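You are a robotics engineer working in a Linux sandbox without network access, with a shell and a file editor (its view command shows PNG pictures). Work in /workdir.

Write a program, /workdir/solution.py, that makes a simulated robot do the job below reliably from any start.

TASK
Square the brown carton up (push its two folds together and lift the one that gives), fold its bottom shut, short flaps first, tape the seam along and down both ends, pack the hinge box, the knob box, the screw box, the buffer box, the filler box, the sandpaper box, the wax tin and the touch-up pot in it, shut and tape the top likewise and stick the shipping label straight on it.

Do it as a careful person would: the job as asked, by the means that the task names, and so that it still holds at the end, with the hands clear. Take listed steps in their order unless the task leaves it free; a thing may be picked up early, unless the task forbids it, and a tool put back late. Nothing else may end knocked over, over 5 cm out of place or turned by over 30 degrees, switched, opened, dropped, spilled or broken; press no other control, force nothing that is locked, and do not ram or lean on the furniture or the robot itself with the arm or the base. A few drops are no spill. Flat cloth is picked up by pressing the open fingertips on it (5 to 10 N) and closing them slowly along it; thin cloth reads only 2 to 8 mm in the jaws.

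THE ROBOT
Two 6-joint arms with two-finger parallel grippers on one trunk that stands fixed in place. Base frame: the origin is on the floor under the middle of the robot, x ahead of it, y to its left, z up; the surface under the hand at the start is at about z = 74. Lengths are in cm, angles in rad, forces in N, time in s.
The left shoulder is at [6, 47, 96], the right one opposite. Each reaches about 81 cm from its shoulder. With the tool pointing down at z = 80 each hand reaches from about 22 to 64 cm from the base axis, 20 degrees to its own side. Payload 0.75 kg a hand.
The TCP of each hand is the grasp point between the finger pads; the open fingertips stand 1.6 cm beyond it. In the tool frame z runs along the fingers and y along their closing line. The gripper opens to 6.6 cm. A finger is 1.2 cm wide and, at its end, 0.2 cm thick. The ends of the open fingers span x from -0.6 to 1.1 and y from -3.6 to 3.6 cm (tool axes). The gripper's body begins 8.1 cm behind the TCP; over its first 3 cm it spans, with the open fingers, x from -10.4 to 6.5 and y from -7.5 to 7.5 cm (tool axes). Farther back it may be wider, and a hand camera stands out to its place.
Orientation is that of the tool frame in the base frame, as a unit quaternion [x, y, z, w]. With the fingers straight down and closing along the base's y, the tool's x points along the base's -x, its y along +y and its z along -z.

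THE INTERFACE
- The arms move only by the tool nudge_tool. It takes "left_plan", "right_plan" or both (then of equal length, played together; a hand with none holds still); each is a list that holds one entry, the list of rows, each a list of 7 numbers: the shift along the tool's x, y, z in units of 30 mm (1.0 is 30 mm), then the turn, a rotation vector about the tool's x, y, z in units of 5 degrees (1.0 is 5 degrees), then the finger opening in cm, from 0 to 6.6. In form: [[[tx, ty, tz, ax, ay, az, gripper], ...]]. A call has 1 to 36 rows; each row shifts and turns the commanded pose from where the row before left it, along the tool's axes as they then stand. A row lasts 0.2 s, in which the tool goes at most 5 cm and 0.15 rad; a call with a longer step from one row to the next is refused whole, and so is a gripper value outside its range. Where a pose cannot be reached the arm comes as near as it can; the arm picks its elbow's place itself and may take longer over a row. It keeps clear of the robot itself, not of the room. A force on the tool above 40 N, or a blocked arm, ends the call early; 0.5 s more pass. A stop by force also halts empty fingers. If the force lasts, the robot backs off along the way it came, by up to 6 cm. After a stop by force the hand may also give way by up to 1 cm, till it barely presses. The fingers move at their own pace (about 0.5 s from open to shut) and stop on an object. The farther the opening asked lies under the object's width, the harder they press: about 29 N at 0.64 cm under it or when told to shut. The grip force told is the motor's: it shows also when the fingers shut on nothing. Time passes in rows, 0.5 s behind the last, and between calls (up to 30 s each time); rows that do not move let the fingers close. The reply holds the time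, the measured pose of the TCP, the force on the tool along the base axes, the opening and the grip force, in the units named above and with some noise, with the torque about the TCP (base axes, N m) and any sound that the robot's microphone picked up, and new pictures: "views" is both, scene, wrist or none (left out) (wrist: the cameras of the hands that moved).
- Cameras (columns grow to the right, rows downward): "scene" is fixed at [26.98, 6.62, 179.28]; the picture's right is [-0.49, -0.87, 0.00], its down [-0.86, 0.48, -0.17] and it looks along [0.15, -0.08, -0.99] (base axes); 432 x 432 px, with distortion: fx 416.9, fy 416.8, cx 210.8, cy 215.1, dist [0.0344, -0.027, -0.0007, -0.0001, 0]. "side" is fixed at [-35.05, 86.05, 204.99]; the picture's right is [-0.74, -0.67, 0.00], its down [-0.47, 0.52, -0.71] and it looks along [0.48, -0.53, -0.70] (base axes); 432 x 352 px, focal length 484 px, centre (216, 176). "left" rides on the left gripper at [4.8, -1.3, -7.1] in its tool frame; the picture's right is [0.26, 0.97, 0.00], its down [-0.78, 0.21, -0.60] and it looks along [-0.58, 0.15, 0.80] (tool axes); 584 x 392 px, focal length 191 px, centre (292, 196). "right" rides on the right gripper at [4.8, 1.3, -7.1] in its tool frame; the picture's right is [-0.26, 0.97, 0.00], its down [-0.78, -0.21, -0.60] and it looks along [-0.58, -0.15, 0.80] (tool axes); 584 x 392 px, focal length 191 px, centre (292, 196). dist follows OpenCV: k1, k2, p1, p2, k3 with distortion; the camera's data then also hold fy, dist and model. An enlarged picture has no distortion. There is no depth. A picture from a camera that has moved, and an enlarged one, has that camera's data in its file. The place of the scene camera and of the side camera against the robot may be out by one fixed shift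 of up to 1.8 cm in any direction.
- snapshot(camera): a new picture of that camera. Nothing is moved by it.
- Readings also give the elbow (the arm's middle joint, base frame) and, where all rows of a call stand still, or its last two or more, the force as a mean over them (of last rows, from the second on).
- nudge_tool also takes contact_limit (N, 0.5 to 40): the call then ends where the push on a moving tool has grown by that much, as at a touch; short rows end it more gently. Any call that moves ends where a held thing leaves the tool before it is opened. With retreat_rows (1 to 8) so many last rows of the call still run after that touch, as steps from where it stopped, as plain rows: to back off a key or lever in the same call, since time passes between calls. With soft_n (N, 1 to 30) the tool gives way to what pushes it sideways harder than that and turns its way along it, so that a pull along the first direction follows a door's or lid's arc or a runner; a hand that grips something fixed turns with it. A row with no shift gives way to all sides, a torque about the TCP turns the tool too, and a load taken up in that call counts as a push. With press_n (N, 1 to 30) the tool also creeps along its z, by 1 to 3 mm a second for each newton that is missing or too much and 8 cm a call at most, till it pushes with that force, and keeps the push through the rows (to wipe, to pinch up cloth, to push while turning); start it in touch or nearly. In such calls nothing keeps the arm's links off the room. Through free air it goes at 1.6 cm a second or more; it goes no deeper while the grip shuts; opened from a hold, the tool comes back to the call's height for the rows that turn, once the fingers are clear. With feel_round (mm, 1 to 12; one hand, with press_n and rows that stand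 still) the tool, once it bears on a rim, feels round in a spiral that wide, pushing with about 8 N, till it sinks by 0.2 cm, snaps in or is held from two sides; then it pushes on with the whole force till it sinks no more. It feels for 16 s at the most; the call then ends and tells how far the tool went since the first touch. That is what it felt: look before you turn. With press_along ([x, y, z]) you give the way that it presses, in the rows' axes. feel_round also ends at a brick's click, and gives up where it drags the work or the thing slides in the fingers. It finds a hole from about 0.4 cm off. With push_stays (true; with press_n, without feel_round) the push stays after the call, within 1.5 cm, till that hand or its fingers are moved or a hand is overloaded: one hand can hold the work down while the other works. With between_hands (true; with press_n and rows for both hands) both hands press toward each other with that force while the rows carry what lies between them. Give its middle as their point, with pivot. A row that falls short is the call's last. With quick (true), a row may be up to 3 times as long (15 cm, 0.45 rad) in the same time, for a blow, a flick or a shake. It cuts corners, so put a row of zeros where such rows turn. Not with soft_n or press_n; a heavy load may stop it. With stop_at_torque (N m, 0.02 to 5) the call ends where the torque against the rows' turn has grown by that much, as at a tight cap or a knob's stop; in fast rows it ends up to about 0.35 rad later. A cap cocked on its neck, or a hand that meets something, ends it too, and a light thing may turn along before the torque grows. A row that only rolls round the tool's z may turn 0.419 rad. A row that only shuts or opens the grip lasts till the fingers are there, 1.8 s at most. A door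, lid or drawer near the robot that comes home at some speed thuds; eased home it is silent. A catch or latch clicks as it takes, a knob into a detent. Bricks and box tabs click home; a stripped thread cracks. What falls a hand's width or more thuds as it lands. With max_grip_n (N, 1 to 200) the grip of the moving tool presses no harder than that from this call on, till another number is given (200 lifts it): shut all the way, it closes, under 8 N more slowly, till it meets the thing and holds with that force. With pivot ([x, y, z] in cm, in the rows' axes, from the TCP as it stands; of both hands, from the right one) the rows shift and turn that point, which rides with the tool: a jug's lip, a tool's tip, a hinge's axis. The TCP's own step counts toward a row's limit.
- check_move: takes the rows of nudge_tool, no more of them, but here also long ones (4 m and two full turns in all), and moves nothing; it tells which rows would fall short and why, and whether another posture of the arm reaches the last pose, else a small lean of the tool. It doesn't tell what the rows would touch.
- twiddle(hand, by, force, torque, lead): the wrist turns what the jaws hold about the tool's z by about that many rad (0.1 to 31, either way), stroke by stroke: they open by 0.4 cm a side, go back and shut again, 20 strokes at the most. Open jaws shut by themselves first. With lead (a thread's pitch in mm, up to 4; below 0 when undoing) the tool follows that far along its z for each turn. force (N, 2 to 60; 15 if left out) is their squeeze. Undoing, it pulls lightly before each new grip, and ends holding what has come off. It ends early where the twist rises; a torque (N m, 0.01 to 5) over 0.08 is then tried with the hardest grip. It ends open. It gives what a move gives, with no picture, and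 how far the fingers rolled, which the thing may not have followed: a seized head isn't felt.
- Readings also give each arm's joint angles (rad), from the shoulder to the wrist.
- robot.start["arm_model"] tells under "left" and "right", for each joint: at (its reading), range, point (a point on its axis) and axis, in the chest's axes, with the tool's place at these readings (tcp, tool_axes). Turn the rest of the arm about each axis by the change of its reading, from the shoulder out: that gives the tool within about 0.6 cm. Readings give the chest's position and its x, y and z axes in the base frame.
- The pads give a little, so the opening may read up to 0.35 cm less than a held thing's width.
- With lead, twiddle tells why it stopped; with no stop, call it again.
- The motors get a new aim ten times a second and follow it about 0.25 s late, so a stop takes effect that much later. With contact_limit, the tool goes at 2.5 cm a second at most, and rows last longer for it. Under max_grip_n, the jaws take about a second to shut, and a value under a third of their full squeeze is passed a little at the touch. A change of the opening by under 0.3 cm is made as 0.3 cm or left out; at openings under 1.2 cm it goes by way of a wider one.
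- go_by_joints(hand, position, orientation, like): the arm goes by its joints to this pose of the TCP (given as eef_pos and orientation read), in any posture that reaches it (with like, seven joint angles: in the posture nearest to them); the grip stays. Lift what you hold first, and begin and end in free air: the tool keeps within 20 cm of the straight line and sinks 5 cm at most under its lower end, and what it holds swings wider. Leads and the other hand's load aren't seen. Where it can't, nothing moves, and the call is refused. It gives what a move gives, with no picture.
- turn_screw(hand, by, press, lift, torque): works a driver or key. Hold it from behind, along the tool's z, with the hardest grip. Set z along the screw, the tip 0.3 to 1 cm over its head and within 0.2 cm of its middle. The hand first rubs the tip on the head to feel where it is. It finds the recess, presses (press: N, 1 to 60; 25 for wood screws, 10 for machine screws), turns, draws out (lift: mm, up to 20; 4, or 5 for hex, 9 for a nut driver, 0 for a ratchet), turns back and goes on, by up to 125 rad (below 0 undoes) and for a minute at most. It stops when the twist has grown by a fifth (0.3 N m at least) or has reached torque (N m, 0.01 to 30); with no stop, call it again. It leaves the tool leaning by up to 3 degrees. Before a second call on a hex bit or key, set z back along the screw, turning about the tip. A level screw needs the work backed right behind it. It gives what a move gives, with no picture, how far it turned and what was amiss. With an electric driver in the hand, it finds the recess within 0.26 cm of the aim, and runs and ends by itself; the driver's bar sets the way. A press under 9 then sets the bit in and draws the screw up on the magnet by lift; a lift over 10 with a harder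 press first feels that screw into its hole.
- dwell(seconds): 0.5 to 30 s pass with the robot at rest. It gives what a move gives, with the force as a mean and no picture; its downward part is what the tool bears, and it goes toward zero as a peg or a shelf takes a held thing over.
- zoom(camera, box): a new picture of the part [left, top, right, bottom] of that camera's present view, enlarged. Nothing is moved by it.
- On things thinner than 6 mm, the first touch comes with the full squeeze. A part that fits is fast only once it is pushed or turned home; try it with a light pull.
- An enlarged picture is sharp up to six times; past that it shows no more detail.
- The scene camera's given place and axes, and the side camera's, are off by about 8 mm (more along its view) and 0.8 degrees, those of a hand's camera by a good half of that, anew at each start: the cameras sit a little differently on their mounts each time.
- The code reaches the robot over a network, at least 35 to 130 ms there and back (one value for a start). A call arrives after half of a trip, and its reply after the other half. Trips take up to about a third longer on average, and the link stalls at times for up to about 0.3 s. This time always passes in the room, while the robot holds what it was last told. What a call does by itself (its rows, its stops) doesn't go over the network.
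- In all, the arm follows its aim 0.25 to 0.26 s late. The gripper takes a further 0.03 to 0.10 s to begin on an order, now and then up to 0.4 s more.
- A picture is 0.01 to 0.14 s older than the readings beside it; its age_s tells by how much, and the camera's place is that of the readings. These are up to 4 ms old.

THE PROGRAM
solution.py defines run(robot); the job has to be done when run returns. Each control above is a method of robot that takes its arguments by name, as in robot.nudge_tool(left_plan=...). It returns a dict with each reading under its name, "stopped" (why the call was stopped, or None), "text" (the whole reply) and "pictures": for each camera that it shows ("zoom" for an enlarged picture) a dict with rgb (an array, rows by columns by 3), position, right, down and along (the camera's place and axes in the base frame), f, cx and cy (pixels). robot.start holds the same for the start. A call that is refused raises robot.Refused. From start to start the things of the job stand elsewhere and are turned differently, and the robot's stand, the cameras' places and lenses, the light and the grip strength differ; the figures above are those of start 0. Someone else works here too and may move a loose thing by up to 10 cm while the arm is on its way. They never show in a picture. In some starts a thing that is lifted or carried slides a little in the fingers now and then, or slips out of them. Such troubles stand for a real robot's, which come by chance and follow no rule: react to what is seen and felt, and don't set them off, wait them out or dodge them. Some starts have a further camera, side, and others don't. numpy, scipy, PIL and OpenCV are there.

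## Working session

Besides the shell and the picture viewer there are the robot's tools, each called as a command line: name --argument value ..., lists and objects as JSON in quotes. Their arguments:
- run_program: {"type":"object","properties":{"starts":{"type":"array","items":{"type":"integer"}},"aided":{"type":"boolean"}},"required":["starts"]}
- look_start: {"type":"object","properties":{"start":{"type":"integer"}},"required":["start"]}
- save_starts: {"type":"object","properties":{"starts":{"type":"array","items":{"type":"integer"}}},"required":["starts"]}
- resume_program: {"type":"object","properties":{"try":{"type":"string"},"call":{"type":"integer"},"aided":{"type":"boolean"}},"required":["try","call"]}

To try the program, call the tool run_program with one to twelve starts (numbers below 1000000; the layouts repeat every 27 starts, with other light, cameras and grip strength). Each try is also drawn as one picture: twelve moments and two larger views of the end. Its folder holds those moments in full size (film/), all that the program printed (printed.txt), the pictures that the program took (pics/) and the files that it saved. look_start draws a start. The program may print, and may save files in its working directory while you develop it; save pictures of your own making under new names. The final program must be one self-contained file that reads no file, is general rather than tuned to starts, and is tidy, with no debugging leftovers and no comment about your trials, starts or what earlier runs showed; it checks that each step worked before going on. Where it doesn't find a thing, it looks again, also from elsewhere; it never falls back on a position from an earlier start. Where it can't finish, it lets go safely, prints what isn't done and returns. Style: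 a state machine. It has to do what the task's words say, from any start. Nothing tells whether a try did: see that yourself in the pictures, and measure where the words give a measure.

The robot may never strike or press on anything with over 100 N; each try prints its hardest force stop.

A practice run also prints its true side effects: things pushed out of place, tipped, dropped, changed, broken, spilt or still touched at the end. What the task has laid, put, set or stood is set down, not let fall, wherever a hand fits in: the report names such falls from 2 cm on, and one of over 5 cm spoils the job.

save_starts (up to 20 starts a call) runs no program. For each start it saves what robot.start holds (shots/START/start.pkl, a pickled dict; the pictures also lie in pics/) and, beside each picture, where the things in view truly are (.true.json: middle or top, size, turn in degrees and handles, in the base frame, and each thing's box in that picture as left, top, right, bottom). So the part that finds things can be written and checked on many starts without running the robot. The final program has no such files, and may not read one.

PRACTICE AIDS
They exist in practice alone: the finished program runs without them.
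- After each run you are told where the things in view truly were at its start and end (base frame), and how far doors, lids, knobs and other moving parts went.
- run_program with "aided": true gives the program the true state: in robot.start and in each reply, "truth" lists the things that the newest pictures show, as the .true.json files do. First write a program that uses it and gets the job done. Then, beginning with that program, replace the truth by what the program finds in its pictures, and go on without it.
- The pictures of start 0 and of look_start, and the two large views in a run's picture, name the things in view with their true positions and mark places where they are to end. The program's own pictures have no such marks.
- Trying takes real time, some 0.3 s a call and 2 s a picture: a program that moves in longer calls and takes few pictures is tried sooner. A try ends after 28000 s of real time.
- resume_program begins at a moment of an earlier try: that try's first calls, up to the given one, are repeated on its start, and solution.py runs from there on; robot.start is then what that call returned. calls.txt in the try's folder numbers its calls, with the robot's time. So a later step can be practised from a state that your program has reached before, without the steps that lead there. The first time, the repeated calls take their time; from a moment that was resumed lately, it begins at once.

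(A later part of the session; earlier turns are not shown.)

```bash
cd /workdir && wc -l src/*.py && cat src/a_base.py
```

```text
   393 src/a_base.py
   147 src/b_shapes.py
   436 src/c_vision.py
   547 src/d_plan.py
   228 src/dev.py
   906 src/e_job.py
    38 src/kin.py
    31 src/x0.py
  2726 total
"""Square up, tape, pack, seal and label the brown carton. Lengths in cm, base frame."""
import re
from collections import Counter, namedtuple
from functools import lru_cache
from itertools import product

import cv2
import numpy as np
from scipy import ndimage
from scipy.spatial import cKDTree
from scipy.spatial.transform import Rotation

LEFT, RIGHT = "left", "right"
SIDE = {LEFT: -1, RIGHT: 1}
TABLE = 74.0
TIP = 1.6
OPEN = 6.6


class Trouble(Exception):
    """A step that could not be done or did not work."""


class NoWay(Trouble):
    """A pose that the arm cannot get to."""


# ---------------------------------------------------------------- geometry

def vec(*values):
    return np.array(values, float)


EX, EY, EZ = np.eye(3)


def unit(v):
    return np.asarray(v, float) / np.linalg.norm(v)


def turn(axis, degrees):
    return cv2.Rodrigues(unit(axis) * np.radians(degrees))[0]


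def rx(degrees):
    c, s = np.cos(np.radians(degrees)), np.sin(np.radians(degrees))
    return np.array([[1, 0, 0], [0, c, -s], [0, s, c]])


def ry(degrees):
    c, s = np.cos(np.radians(degrees)), np.sin(np.radians(degrees))
    return np.array([[c, 0, s], [0, 1, 0], [-s, 0, c]])


def rz(degrees):
    c, s = np.cos(np.radians(degrees)), np.sin(np.radians(degrees))
    return np.array([[c, -s, 0], [s, c, 0], [0, 0, 1]])


def sind(degrees):
    return np.sin(np.radians(degrees))


def cosd(degrees):
    return np.cos(np.radians(degrees))


def heading(v):
    return np.degrees(np.arctan2(v[1], v[0]))


def wrap(degrees, period=360):
    return (degrees + period / 2) % period - period / 2


def ramp(value, start, end):
    return np.clip((value - start) / (end - start), 0, 1)


def rotvec(R):
    return Rotation.from_matrix(R).as_rotvec()


def from_rotvec(v):
    return cv2.Rodrigues(np.array(v, float))[0]


def axes(z, x):
    """The rotation with this z axis whose x axis is nearest to x."""
    z = unit(z)
    x = unit(np.asarray(x, float) - z * np.dot(x, z))
    return np.c_[x, np.cross(z, x), z]


DOWN = axes(-EZ, -EX)


class Pose:
    def __init__(self, p=(0, 0, 0), R=np.eye(3)):
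        self.p, self.R = np.array(p, float), np.array(R, float)

    def __matmul__(self, other):
        if isinstance(other, Pose):
            return Pose(self.p + self.R @ other.p, self.R @ other.R)
        return np.asarray(other, float) @ self.R.T + self.p

    def __add__(self, shift):
        return Pose(self.p + shift, self.R)

    def inv(self):
        return Pose(-self.R.T @ self.p, self.R.T)

    def ahead(self, cm):
        return self + self.R[:, 2] * cm

    def toward(self, other, part):
        return Pose(self.p + (other.p - self.p) * part, self.R @ from_rotvec(rotvec(self.R.T @ other.R) * part))

    def gap(self, other):
        """Distance in cm and angle in degrees to the other pose."""
        cosine = np.clip((np.trace(self.R.T @ other.R) - 1) / 2, -1, 1)
        return np.linalg.norm(self.p - other.p), np.degrees(np.arccos(cosine))


def tip_at(point, R):
    """The tool pose that has its fingertips at the point."""
    return Pose(point, R).ahead(-TIP)


def on_table(x, y, yaw):
    return Pose((x, y, TABLE), rz(yaw))


# ---------------------------------------------------------------- kinematics (joint angles in degrees)

UPPER_ARM = vec(6, 0, 30)
FOREARM, HAND = 30.0, 20.0
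JOINT_LOW = vec(-175, -104, 2, -175, -105, -175)
JOINT_HIGH = vec(109, 70, 178, 175, 126, 175)
FLANGE = np.array([[0, 0, 1], [0, 1, 0], [-1, 0, 0.0]])


def shoulder(hand):
    return vec(6, -47 * SIDE[hand], 96)


def chain(hand, q):
    """Elbow, wrist and tool pose at these joint angles."""
    s = SIDE[hand]
    upper = rz(s * q[0]) @ ry(q[1])
    fore = upper @ ry(q[2] - 90)
    elbow = shoulder(hand) + upper @ UPPER_ARM
    wrist = elbow + fore[:, 0] * FOREARM
    last = fore @ rx(s * q[3]) @ ry(q[4]) @ rx(s * q[5])
    return elbow, wrist, Pose(wrist + last[:, 0] * HAND, last @ FLANGE)


def forward(hand, q):
    return chain(hand, q)[2]


def postures(hand, pose):
    """Both wrist postures for a tool pose, and how many cm of stretch the arm has to spare."""
    s = SIDE[hand]
    w = pose.p - pose.R[:, 2] * HAND - shoulder(hand)
    d, upper = np.linalg.norm(w), np.linalg.norm(UPPER_ARM)
    bend = np.arctan2(UPPER_ARM[0], UPPER_ARM[2])
    lift = np.arccos(np.clip((upper ** 2 + d * d - FOREARM ** 2) / (2 * upper * d), -1, 1))
    fold = np.arccos(np.clip((d * d - upper ** 2 - FOREARM ** 2) / (2 * upper * FOREARM), -1, 1))
    arm = np.degrees([s * np.arctan2(w[1], w[0]), np.arctan2(np.hypot(w[0], w[1]), w[2]) - lift - bend, fold + bend])
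    M = (rz(s * arm[0]) @ ry(arm[1] + arm[2] - 90)).T @ pose.R @ FLANGE.T
    found = [np.r_[arm, np.degrees([s * np.arctan2(f * M[1, 0], -f * M[2, 0]), f * np.arccos(np.clip(M[0, 0], -1, 1)),
                                    s * np.arctan2(f * M[0, 1], f * M[0, 2])])] for f in (1, -1)]
    return found, upper + FOREARM - d


def inverse(hand, pose, near):
    """The joint angles for a tool pose that continue from `near`."""
    found = [near + wrap(q - near) for q in postures(hand, pose)[0]]
    return min(found, key=lambda q: np.abs(q - near).sum())


def slack(q):
    """Degrees left to the nearest joint limit, the stretched elbow counting as one."""
    return min((q - JOINT_LOW).min(), (JOINT_HIGH - q).min(), q[2] - 28)


def sag_and_friction(hand, q):
    """By how many degrees gravity pulls the joints off their command and friction holds them back."""
    elbow, wrist, tool = chain(hand, q)
    outward = rz(SIDE[hand] * q[0])[:, 0]
    load = (0.5 * elbow + 0.6 * wrist + 0.3 * tool.p - 1.4 * shoulder(hand)) @ outward / 50
    return vec(0, 1.16 * load - 0.4, 0, 0, 0.1, 0), vec(0.15, 0.33 + 0.79 * abs(load), 0.55, 0.3, 0.3, 0.3)


# ---------------------------------------------------------------- motion

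class Arm:
    """One arm: its calibration, where it is and what it has been told."""

    def __init__(self, hand, reading):
        self.hand = hand
        self.offsets = np.zeros(6)
        self.play = np.zeros(6)
        self.mount = Pose()
        self.load = None
        self.gain = np.ones(3)
        self.way = np.zeros(6)
        self.bias = np.zeros(6)
        self.traits = np.tile(vec(0, 1), (6, 1))
        self.doubt = np.tile(np.diag([0.2, 0.3]) ** 2, (6, 1, 1))
        self.read(reading)
        self.grip = min(OPEN, self.opening)
        self.command = self.reported
        self.aim = self.joints.copy()

    def read(self, reading):
        name = self.hand + "_"
        self.joints = np.degrees(np.array(reading[name + "joint angles"])[[0, 1, 3, 4, 5, 6]])
        self.reported = Pose(reading[name + "eef_pos"], Rotation.from_quat(reading[name + "orientation"]).as_matrix())
        self.opening = reading[name + "opening"]
        self.force = np.array(reading[name + "force"])

    @property
    def q(self):
        return self.joints + self.offsets

    @property
    def pose(self):
        """Where the tool truly is."""
        return forward(self.hand, self.q)

    @property
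    def goal(self):
        """Where the tool was last sent."""
        return forward(self.hand, self.aim + self.offsets)

    @property
    def tip(self):
        return self.pose.ahead(TIP).p

    def lag(self, q):
        """How far the joints rest from their command, given the way they last moved."""
        sag, friction = sag_and_friction(self.hand, q)
        return sag + self.traits[:, 0] - self.way * friction * self.traits[:, 1]

    def learn(self):
        """After a move through free air: refines each joint's sag and friction."""
        friction = sag_and_friction(self.hand, self.joints)[1]
        for j, miss in enumerate(self.joints - self.aim + self.bias):
            if abs(self.way[j]) == 1 and abs(miss) < 1.3:
                row = vec(1, -self.way[j] * friction[j])
                gain = self.doubt[j] @ row / (row @ self.doubt[j] @ row + 0.25 ** 2)
                self.traits[j] += gain * miss
                self.doubt[j] += np.diag([0.04, 0.02]) ** 2 - np.outer(gain, row @ self.doubt[j])

    def resting_command(self):
        """The command under which the arm would rest where it is."""
        return forward(self.hand, self.joints - self.lag(self.joints))

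    def commands(self, path):
        """Tool commands that lead the joints along a path of true joint angles, in spite of friction."""
        poses = []
        for q in path:
            q = q - self.offsets
            self.way = np.clip(self.way + (q - self.aim) / 0.15, -1, 1)
            self.bias *= np.exp(-np.abs(q - self.aim).max() / 25)
            self.aim = q
            poses.append(forward(self.hand, q - self.lag(q) - self.bias))
        return poses


class Motion:
    """Moves one or both hands along paths of true tool poses."""

    def __init__(self, robot):
        self.robot = robot
        self.reply = robot.start
        self.heard = Counter()
        self.arms = {hand: Arm(hand, robot.start) for hand in SIDE}

    def take(self, reply):
        self.reply = reply
        self.heard.update(re.findall(r"\w+", " ".join(re.findall(r"heard:(.*)", reply["text"]))))
        for arm in self.arms.values():
            arm.read(reply)
        return reply

    def play(self, commands, **options):
        """Sends tool commands row by row; returns why the robot stopped, or None."""
        rows = {hand: [] for hand in commands}
        ends = {hand: [self.arms[hand].command] for hand in commands}
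        for step in zip(*commands.values()):
            gaps = [ends[hand][-1].gap(pose) for hand, pose in zip(commands, step)]
            parts = int(max(max(cm / 4.8, angle / 8.3) for cm, angle in gaps)) + 1
            for hand, pose in zip(commands, step):
                first = ends[hand][-1]
                for k in range(1, parts + 1):
                    ends[hand].append(first.toward(pose, k / parts))
                    change = ends[hand][-2].inv() @ ends[hand][-1]
                    rows[hand].append([*(change.p / 3), *(np.degrees(rotvec(change.R)) / 5), self.arms[hand].grip])
        count = len(next(iter(rows.values())))
        size = -(-count // -(-count // 36))
        for first in range(0, count, size):
            plans = {hand + "_plan": [np.array(rows[hand][first:first + size]).tolist()] for hand in rows}
            reply = self.take(self.robot.nudge_tool(**plans, **options))
            short = re.search(r".*out of reach.*", reply["text"])
            stopped = reply["stopped"] or short and short.group()
            if stopped:
                self.resume(stopped, {hand: poses[first:first + size + 1] for hand, poses in ends.items()})
                return stopped
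        for hand in commands:
            self.arms[hand].command = ends[hand][-1]
        return None

    def resume(self, why, ends):
        """Finds where the commands stand after a stop."""
        row = re.search(r"row (\d+)", why)
        for hand, poses in ends.items():
            arm = self.arms[hand]
            k = min(int(row.group(1)), len(poses) - 1) if row else 0
            arm.command = arm.reported
            if "out of reach" in why:
                arm.command = arm.resting_command() if hand + " hand out of reach" in self.reply["text"] else poses[k]
            elif row and "row's line" in why:
                way = poses[k].p - poses[k - 1].p
                arm.command = poses[k]
                if np.linalg.norm(way) > 0.02:
                    arm.command = poses[k] + unit(way) * (unit(way) @ (arm.reported.p - poses[k].p))
            arm.aim = arm.joints.copy()

    def trace(self, paths, free=True, **options):
        """Follows paths of true joint angles, one row for each entry; `free` if nothing pushes back."""
        joints = np.stack([np.vstack([self.arms[hand].aim + self.arms[hand].offsets, path])
                           for hand, path in paths.items()])
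        parts = np.ceil(np.abs(np.diff(joints, axis=1)).max(axis=(0, 2)) / 11 + 1e-6).astype(int)
        stopped = self.play({hand: self.arms[hand].commands(
            [q for a, b, n in zip(path, path[1:], parts) for q in np.linspace(a, b, n + 1)[1:]])
            for hand, path in zip(paths, joints)}, **options)
        if free and not stopped:
            for hand in paths:
                self.arms[hand].learn()
        return stopped

    def move(self, speed=3.0, spin=7.0, **options):
        """Goes straight through the tool poses given as left= and right=, at `speed` cm a row."""
        legs = {hand: options.pop(hand) for hand in SIDE if hand in options}
        legs = {hand: [self.arms[hand].goal] + ([way] if isinstance(way, Pose) else list(way))
                for hand, way in legs.items()}
        paths = {hand: [self.arms[hand].aim + self.arms[hand].offsets] for hand in legs}
        for k in range(max(map(len, legs.values())) - 1):
            pairs = {hand: (way[min(k, len(way) - 1)], way[min(k + 1, len(way) - 1)]) for hand, way in legs.items()}
            gaps = [a.gap(b) for a, b in pairs.values()]
            count = max(1, int(np.ceil(max(max(cm / speed, angle / spin) for cm, angle in gaps) - 1e-3)))
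            for hand, (a, b) in pairs.items():
                for i in range(1, count + 1):
                    paths[hand].append(inverse(hand, a.toward(b, i / count), paths[hand][-1]))
        return self.trace({hand: path[1:] for hand, path in paths.items()}, **options)

    def swing(self, **options):
        """Goes by the joints to the true joint angles given as left= and right=."""
        goals = {hand: options.pop(hand) for hand in SIDE if hand in options}
        starts = {hand: self.arms[hand].aim + self.arms[hand].offsets for hand in goals}
        count = max(int(np.max(np.abs(goals[hand] - starts[hand]) / vec(4, 4, 5, 7, 7, 8))) + 1 for hand in goals)
        return self.trace({hand: np.linspace(starts[hand], goals[hand], count + 1)[1:] for hand in goals}, **options)

    def settle(self, *hands, within=0.25, tries=3):
        """In free air: takes out what is left between each tool and its goal."""
        for _ in range(tries):
            commands = {}
            for hand in hands:
                arm = self.arms[hand]
                cm, angle = arm.pose.gap(arm.goal)
                error = arm.joints - arm.aim
                if cm > 1.5 or angle > 3:
                    arm.command = arm.resting_command()
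                    arm.bias = np.zeros(6)
                elif cm > within or angle > 5 * within:
                    arm.bias = np.clip(arm.bias + 0.8 * error, -2, 2)
                else:
                    continue
                arm.way = np.where(np.abs(error) > 0.3, -0.8 * np.sign(error), arm.way)
                commands[hand] = arm.commands([arm.aim + arm.offsets] * 2)
            if not commands:
                return
            self.play(commands)

    def jaws(self, rows=3, **options):
        """Sets the finger openings given as left= and right=."""
        hands = [hand for hand in SIDE if hand in options]
        for hand in hands:
            self.arms[hand].grip = options.pop(hand)
        return self.play({hand: [self.arms[hand].command] * rows for hand in hands}, **options)
```

```bash
cd /workdir && sed -n 1,420p src/e_job.py
```

```text
# ---------------------------------------------------------------- hands and eyes

FOUND = 0.35


class Worker:
    """Knows what stands where, looks again when needed, and moves the arms clear of it all."""

    def __init__(self, robot):
        self.robot, self.motion = robot, Motion(robot)
        self.arms = self.motion.arms
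        self.blank, self.gun, self.label, self.items = Blank(), Gun(), Label(), make_items()
        self.on_bench = [self.blank, self.gun, self.label, *self.items.values()]
        self.fixed, self.packed = [STAND, MAST], {}
        self.carton = self.clutter = None

    def obstacles(self, *without):
        things = [thing for thing in (*self.on_bench, self.carton) if thing is not None and thing not in without]
        blocks = self.fixed + [block for thing in things for block in thing.blocks()]
        if self.carton not in without:
            blocks += [Block.around(name, self.carton.foot @ pose, self.items[name].shapes[0] * vec(0.6, 0.4, 0.7))
                       for name, pose in self.packed.items()]
        return blocks

    def go(self, **options):
        stopped = self.motion.move(**options)
        if stopped:
            raise Trouble(stopped)

    def push(self, speed=1.0, **options):
        self.go(speed=speed, free=False, **options)

    def jaws(self, **openings):
        if self.motion.jaws(rows=4, **openings):
            self.motion.jaws(rows=3, **openings)

    def travel(self, hand, pose, grip=None, posture=0):
        """Goes to the pose by a free way."""
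        arm, other = self.arms[hand], self.arms[LEFT if hand == RIGHT else RIGHT]
        arm.grip = arm.grip if grip is None else grip
        path = route(arm, postures(hand, pose)[0][posture], self.obstacles() + arm_blocks(other) + [BENCH_TOP])
        stopped = self.motion.trace({hand: path}, free=arm.load is None)
        if stopped:
            raise (NoWay if "out of reach" in stopped else Trouble)(stopped)

    def park(self, *hands):
        for hand in hands:
            if self.arms[hand].goal.gap(PARKED[hand])[0] > 1:
                self.travel(hand, PARKED[hand], OPEN)

    def draw_back(self, hand):
        """Takes the hand out of a tight place by the freest short way."""
        arm, obstacles = self.arms[hand], self.obstacles() + [BENCH_TOP]

        def room(pose):
            q = inverse(hand, pose, arm.q)
            return clearance(arm_points(hand, q, arm.grip, arm.load), obstacles) + min(slack(q), (q[2] - 45) / 4, 0)

        for _ in range(3):
            here = arm.pose
            if room(here) < 2.5:
                ways = [here.ahead(-back) + up * EZ + inward * unit(shoulder(hand) - here.p)
                        for back, up, inward in ((0, 6, 0), (3, 4, 0), (5, 1, 0), (0, 5, 2.5))]
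                self.motion.move(**{hand: max(ways, key=lambda pose: room(pose) + room(here.toward(pose, 0.5)))}, speed=1.5, free=False)

    def see(self, *hands):
        """New views of these hands' cameras; follows up loose things that have left their places."""
        views = [View(self.arms[hand], self.robot.snapshot(camera=hand)["pictures"][hand]) for hand in hands]
        for thing in self.on_bench:
            middle = thing.pose @ (thing.mark + patch(-1, 1, -1, 1))
            if any((view.colour_at(middle) == BENCH).mean() > 0.7 for view in views):
                self.search(thing, views, thing.pose.p)
        return views

    def look_at(self, hand, target, eyes):
        other = self.arms[LEFT if hand == RIGHT else RIGHT]
        merit, pose = vantage(self.arms[hand], target, eyes, self.obstacles() + arm_blocks(other) + [BENCH_TOP])
        if merit < 0:
            return []
        try:
            self.travel(hand, pose, OPEN)
        except NoWay:
            return []
        return self.see(hand)

    def search(self, thing, views, near=None):
        others = [other for other in self.on_bench if other.pose and other not in (thing, self.blank) and thing is not self.blank]
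        pose, match = find_thing(views, thing, others, near)
        if match > FOUND:
            thing.pose = pose
        return match > FOUND

    def follow(self, thing, views):
        """Measures the thing anew in these views; tells whether they show it near its place."""
        pose, match = refit(views, thing)
        if match > FOUND + 0.1 and pose.gap(thing.pose)[0] < 2.5:
            thing.pose = pose
            return True
        return self.search(thing, views, thing.pose.p)

    def locate(self, thing, views=()):
        """Finds the thing: in these views, else from above its last place, else all over the bench."""
        views = list(views)
        if views and self.follow(thing, views):
            return
        free = [hand for hand in SIDE if self.arms[hand].load is None]
        target = thing.pose @ thing.mark
        for hand in sorted(free, key=lambda hand: np.linalg.norm(shoulder(hand) - target)):
            views += self.look_at(hand, target, eyes_above(hand, target, 32))
            self.park(hand)
            if self.follow(thing, views):
                return
        for hand, x, y in product(free, (35, 55), (35, 10, -15)):
            target = vec(x, -y * SIDE[hand], TABLE)
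            views += self.look_at(hand, target, eyes_above(hand, target, 34))
            if y == -15:
                self.park(hand)
        if not self.search(thing, views):
            raise Trouble(f"the {thing.name} is nowhere to be seen")

    def view_carton(self, hands, leans):
        target = self.carton.points().mean(axis=0)
        views = []
        for hand, lean in product(hands, leans):
            home = heading(shoulder(hand) - target)
            views += self.look_at(hand, target, [target + rz(home + aside) @ ry(lean) @ EZ * distance
                                                 for aside in (-25, 0, 25) for distance in (34, 38)])
        return views

    def measure_carton(self, *guesses, hands=tuple(SIDE), loose=(12, 12, 12, 12)):
        """Looks at the carton, which should be about like one of the guesses."""
        self.carton = guesses[0]
        views = self.view_carton(hands, (28, 52))
        found, match = fit_carton(views, guesses, loose)
        if match < 0.68:
            views += self.view_carton(hands, (40, 65))
            found, match = fit_carton(views, [near for guess in guesses for near in guess.around()], loose)
        if match < 0.58:
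            raise Trouble("the carton does not look as it should")
        self.carton = found
        return views

    def holds(self, hand, least, most):
        return least < self.arms[hand].opening < most


class Taping:
    """Leads the gun's roller over the carton and presses the tape on centimetre by centimetre. It leaves the roll
    audibly, a length of 2 cm at a time, and only where the roller presses on the seam."""

    def __init__(self, worker, hanging):
        self.worker, self.top, self.hanging, self.heard = worker, worker.carton.top, hanging, worker.motion.heard
        self.skew = plan_skew(self.top, hanging)
        self.aside, self.deeper, self.trim = 0.0, 0.0, 0.4 * EZ
        self.lengths, self.silent, self.misses, self.broken = 0, 2, 0, False

    def tool(self, point, lean):
        return gun_at(self.top, point + self.aside * EX + self.trim, lean, self.skew) @ self.hanging

    def lead(self, *way, speed=1.4):
        """Moves the roller through steps of point and lean."""
        self.heard.clear()
        self.worker.push(right=[self.tool(vec(*point), lean) for point, lean in way], speed=speed, spin=5)

    def correct(self, point, share):
        """Trims the commands by this share of what the roller is off the point."""
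        roller = self.top.inv() @ self.worker.arms[RIGHT].pose @ self.hanging.inv() @ ROLLER
        self.trim = np.clip(self.trim + share * (point + self.aside * EX - roller), -2.2, 2.2)

    def press(self, stretch, cm):
        """Presses the roller on so far along the stretch; tells whether a length came off the roll."""
        part = cm / np.linalg.norm(stretch.last - stretch.first)
        point, lean = stretch.first + (stretch.last - stretch.first) * part, np.interp(part, np.linspace(0, 1, len(stretch.leans)), stretch.leans)
        eased, pressed = point + 0.3 * stretch.normal, point - stretch.normal * stretch.depth * (1 + self.deeper)
        self.lead((eased, lean), (eased, lean), (pressed, lean), speed=1.5)
        self.correct(point, 0.5 * (stretch.normal == 0))
        if self.heard["snap"]:
            self.broken |= 1 < self.lengths < FAR_END.lengths
            self.lengths *= self.lengths > 1
        self.lengths += bool(self.heard["rip"])
        self.silent = 0 if self.heard["rip"] else self.silent + 1
        return self.silent == 0

    def seek(self, stretch, cm):
        """Presses harder and to both sides till the tape sticks."""
        aside, deeper = self.aside, self.deeper
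        for shift, more in ((0, 0.4), (1.1, 0.3), (-1.1, 0.3), (2, 0.3)):
            self.aside, self.deeper = aside + shift, max(deeper, more)
            if self.press(stretch, cm):
                self.misses = 0
                return True
        self.aside, self.deeper, self.silent, self.misses = aside, deeper, 0, self.misses + 1
        if self.misses > 2 and stretch is not FAR_END:
            raise Trouble("the tape does not stick")
        return False

    def lay(self, stretch, halfway=None):
        """Tapes the stretch, going back where a length is overdue; returns how many lengths it has laid there."""
        length, cm, before, self.deeper = round(np.linalg.norm(stretch.last - stretch.first)), 0, self.lengths, 0
        self.lead((stretch.first + 1.2 * stretch.normal, stretch.leans[0]))
        self.correct(stretch.first + 1.2 * stretch.normal, 0.7)
        while cm <= length:
            if halfway and cm > length / 2:
                halfway = halfway()
            if not self.press(stretch, cm) and self.silent > 2:
                back = max(cm - 1, 0)
                cm = back if self.seek(stretch, back) else cm
            cm += 1
        if self.lengths < stretch.lengths and self.silent:
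            self.seek(stretch, length + 0.4)
        return self.lengths - before

    def tear_off(self):
        """Tips the blade onto the tape till it parts."""
        for lean in (50, 43, 36, 29, 22):
            self.lead(((0.5, 12.4, -2.8), lean), speed=0.8)
            if self.heard["snap"]:
                return


# ---------------------------------------------------------------- the job

STEPS = ("squaring the carton", "shutting the bottom", "taping the bottom", "turning the carton over",
         "packing", "shutting the top", "taping the top", "labelling")


class Job(Worker):
    """The state machine: each state is a method that does one step, checks it and names the next state."""

    def __init__(self, robot):
        super().__init__(robot)
        self.work = self.packing = self.gun_home = self.taken = self.label_style = None
        self.filled, self.moved, self.lost, self.passes, self.balked = set(), set(), [], Counter(), Counter()
        self.undone = list(STEPS)

    def step(self, name):
        return name.format("top" if self.carton.stance == UPRIGHT else "bottom")

    def tick(self, name):
        self.undone = [step for step in self.undone if step != self.step(name)]

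    def untick(self, name):
        self.undone = [step for step in STEPS if step in self.undone or step == self.step(name)]

    def survey(self):
        """Calibrates the arms by their cameras and finds everything on the bench."""
        views = []
        for rise, aside in ((0, 0), (4, 10), (8, -10)):
            for poses in SURVEY:
                goals = {hand: postures(hand, Pose(pose.p + rise * EZ, rz(aside * SIDE[hand]) @ pose.R))[0][0]
                         for hand, pose in zip(SIDE, poses)}
                self.motion.swing(**goals, views="wrist")
                views += [View(arm, self.motion.reply["pictures"][hand]) for hand, arm in self.arms.items()]
            calibration = Calibration(views)
            missing = [thing.name for thing in self.on_bench if not self.search(thing, views)]
            if calibration.agreeing > 300 and not missing:
                calibration.lower(np.median([seeming_rise(views, item) for item in self.items.values()]))
                missing = [thing.name for thing in self.on_bench if not self.follow(thing, views)]
                if not missing:
                    break
        else:
            raise Trouble("the cameras do not show " + (", ".join(missing) or "enough"))
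        self.clutter = Clutter(views, self.on_bench)
        self.fixed.append(self.clutter)
        self.choose_workplace()
        return "clear"

    def choose_workplace(self):
        """The carton is taped and packed where both arms reach best, as far as the bench's edge allows."""
        edge = 35 - self.clutter.margin(np.array([(35, -6, TABLE)]))[0]
        ahead = np.clip(edge - 23.5, 0, 3)
        self.work, self.packing = on_table(35.3 + ahead, -9, 56), on_table(33 + ahead, -5, 8)
        self.gun_home = self.gun.pose

    def clear(self):
        """Sets aside the goods that are in the way and slides the flat carton to where there is room to square it."""
        busy = needed_room(self.work, self.packing)
        goods = [item for item in self.items.values() if clearance(busy, item.blocks()) > 0.9]
        plan = plan_squaring(self.blank.pose, 0, self.obstacles(self.blank, *self.items.values()), goods, True)[1]
        self.make_room(plan.room())
        if plan.blank.gap(self.blank.pose)[0] < 1.5:
            return "open_up"
        hand, (first, last) = plan_sliding(self.blank.pose, plan.blank, self.obstacles(self.blank))
        self.park(LEFT if hand == RIGHT else RIGHT)
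        self.travel(hand, first + 7 * EZ, 5)
        self.push(**{hand: [first + 2.5 * EZ, first, last, last + 3 * EZ]})
        self.blank.pose = plan.blank
        self.go(**{hand: last + 16 * EZ})
        self.locate(self.blank, self.see(hand))
        return "clear"

    def make_room(self, *more):
        busy = np.vstack([needed_room(self.work, self.packing), *more])
        for _ in range(10):
            blocking = [item for item in self.items.values() if item in self.on_bench and clearance(busy, item.blocks()) < 0.9]
            if not blocking:
                return
            self.set_aside(blocking, *more)

    def set_aside(self, items, *busy):
        """Moves the one of these items that is best to take to a free place."""
        busy = np.vstack([needed_room(self.work, self.packing), *busy, self.gun_home @ patch(-22, 12, -12, 9),
                          self.label.pose @ patch(-20, 0, -7, 7)])
        if self.blank in self.on_bench:
            busy = np.vstack([busy, self.blank.pose @ patch(-16, 16, FOLD_C - 8, FOLD_A + 4)])
        plans = [(plan_setting_aside(item, busy, self.clutter, self.obstacles(item)), item) for item in items]
        (_, pick, place), item = max(plans, key=lambda plan: plan[0][0])
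        if pick is None:
            self.drag(items)
        elif self.pick(item, *pick):
            self.put_down(item, pick.hand, place @ item_grip(item, pick.pitch), place)
            return item

    def drag(self, items):
        """Draws one of these items, which no hand can take where they stand, into the open."""
        plans = [(*plan_dragging(item, self.obstacles(item)), item) for item in items]
        merit, hand, way, item = max(plans, key=lambda plan: plan[0])
        if merit < 0:
            raise Trouble(f"the {item.name} is out of reach")
        planned = item.pose
        if self.hover(item, hand, way[0], 2):
            above, first, last = (pose + (item.pose.p - planned.p) for pose in way)
            self.push(**{hand: [first + 2 * EZ, first, last, last + 2 * EZ]}, speed=0.8)
            item.pose += last.p - first.p
            self.go(**{hand: above + (last.p - first.p)}, speed=2)
            self.locate(item, self.see(hand))

    def hover(self, item, hand, pose, grip):
        """Brings the hand over the item and measures it from there; tells whether it still stands as it did."""
        planned = item.pose
        self.park(LEFT if hand == RIGHT else RIGHT)
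        self.travel(hand, pose, grip)
        self.motion.settle(hand)
        self.locate(item, self.see(hand))
        if item.round:
            item.pose = Pose(item.pose.p, planned.R)
        cm, degrees = item.pose.gap(planned)
        if cm > 1.5 or degrees > 10:
            return False
        if self.arms[hand].goal.gap(pose)[0] > 1:
            self.travel(hand, pose, grip)
            self.motion.settle(hand)
        return True

    def pick(self, item, hand, pitch, yaw, lean):
        """Takes the item up; tells False if it is not where the plan had it."""
        arm, grip, planned = self.arms[hand], item_grip(item, pitch, yaw, lean), item.pose
        if not self.hover(item, hand, planned @ grip + HOVER * EZ, wide_for(item, 2.2 + abs(wrap(yaw, 90)) / 20 * (not item.round))):
            return False
        grasp = item.pose @ grip
        self.go(**{hand: [grasp + 4.5 * EZ, grasp]}, speed=1.3)
        self.motion.settle(hand, tries=1)
        self.jaws(**{hand: 0})
        if not self.holds(hand, item.width - 0.9, max(item.width, item.length if item.length < 6 else 0) + 0.6):
            raise Trouble(f"the fingers missed the {item.name}")
        self.on_bench.remove(item)
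        self.taken = item, hand, grasp
        arm.load = item_grip(item, pitch).inv() @ item.shapes[0]
        self.push(**{hand: grasp + HOVER * EZ}, speed=1.5)
        return True

    def lower(self, hand, release):
        """Goes down to the release, or till the load stands, as it may have slid in the fingers."""
        self.push(**{hand: release + 3 * EZ}, speed=1.5)
        self.motion.move(**{hand: release}, speed=0.5, free=False, contact_limit=22)

    def let_go(self, item, hand, spare):
        if not self.holds(hand, item.width - 1.2, OPEN):
            raise Trouble(f"the {item.name} slipped out")
        self.arms[hand].load = self.taken = None
        self.jaws(**{hand: wide_for(item, spare)})

    def put_down(self, item, hand, release, place):
        self.travel(hand, release + HOVER * EZ)
        self.motion.settle(hand)
        self.lower(hand, release + 0.1 * EZ)
        self.let_go(item, hand, 2.2)
        item.pose = place
        self.on_bench.append(item)
        self.push(**{hand: release + HOVER * EZ}, speed=2)
        self.locate(item, self.see(hand))

    def meet_folds(self, plan):
        self.travel(RIGHT, plan.lead_way()[0], 0)
        self.travel(LEFT, plan.stop_way()[0], 0)
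        self.motion.settle(LEFT, RIGHT)

    def feel_bench(self, poses):
        """Lowers the fingertips at these poses till the bench holds them back; returns their heights."""
        self.push(**{hand: pose + 2 * EZ for hand, pose in poses.items()}, speed=1.5)
        sinking = dict(poses)
        for depth in (0.1, 0.4, 0.7):
            self.push(**{hand: pose + -depth * EZ for hand, pose in sinking.items()}, speed=0.5)
            sinking = {hand: pose for hand, pose in sinking.items()
                       if self.arms[hand].force[2] + 30 * (self.arms[hand].pose.p - self.arms[hand].goal.p)[2] < 24}
            if not sinking:
                break
        return {hand: self.arms[hand].tip[2] for hand in poses}

    def open_up(self):
        """Pushes the flat carton's two folds together and lifts the right one, which gives."""
        planned = self.blank.pose
        plan = plan_squaring(planned, 0, self.obstacles(self.blank))[1]
        self.meet_folds(plan)
        self.locate(self.blank, self.see(LEFT, RIGHT))
        if max(self.blank.pose.gap(planned)[0] - 1.5, self.blank.pose.gap(planned)[1] - 4) > 0:
            return "clear"
        plan.blank = self.blank.pose
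        beside = {LEFT: plan.stop_way()[1], RIGHT: plan.lead_way()[1]}
        bench = self.feel_bench(beside)
        for lower, higher in ((0, 0), (0, 0.12), (0.1, -0.1), (-0.1, 0.05), (0.15, 0.2)):
            if self.gives(plan, {LEFT: bench[LEFT] + plan.CREASES[LEFT] - lower, RIGHT: bench[RIGHT] + plan.CREASES[RIGHT] + higher}):
                self.on_bench.remove(self.blank)
                return self.bend(plan, 30)
        self.push(**{hand: pose + 7 * EZ for hand, pose in beside.items()}, speed=2)
        raise Trouble("the flat carton does not give")

    def gives(self, plan, heights):
```

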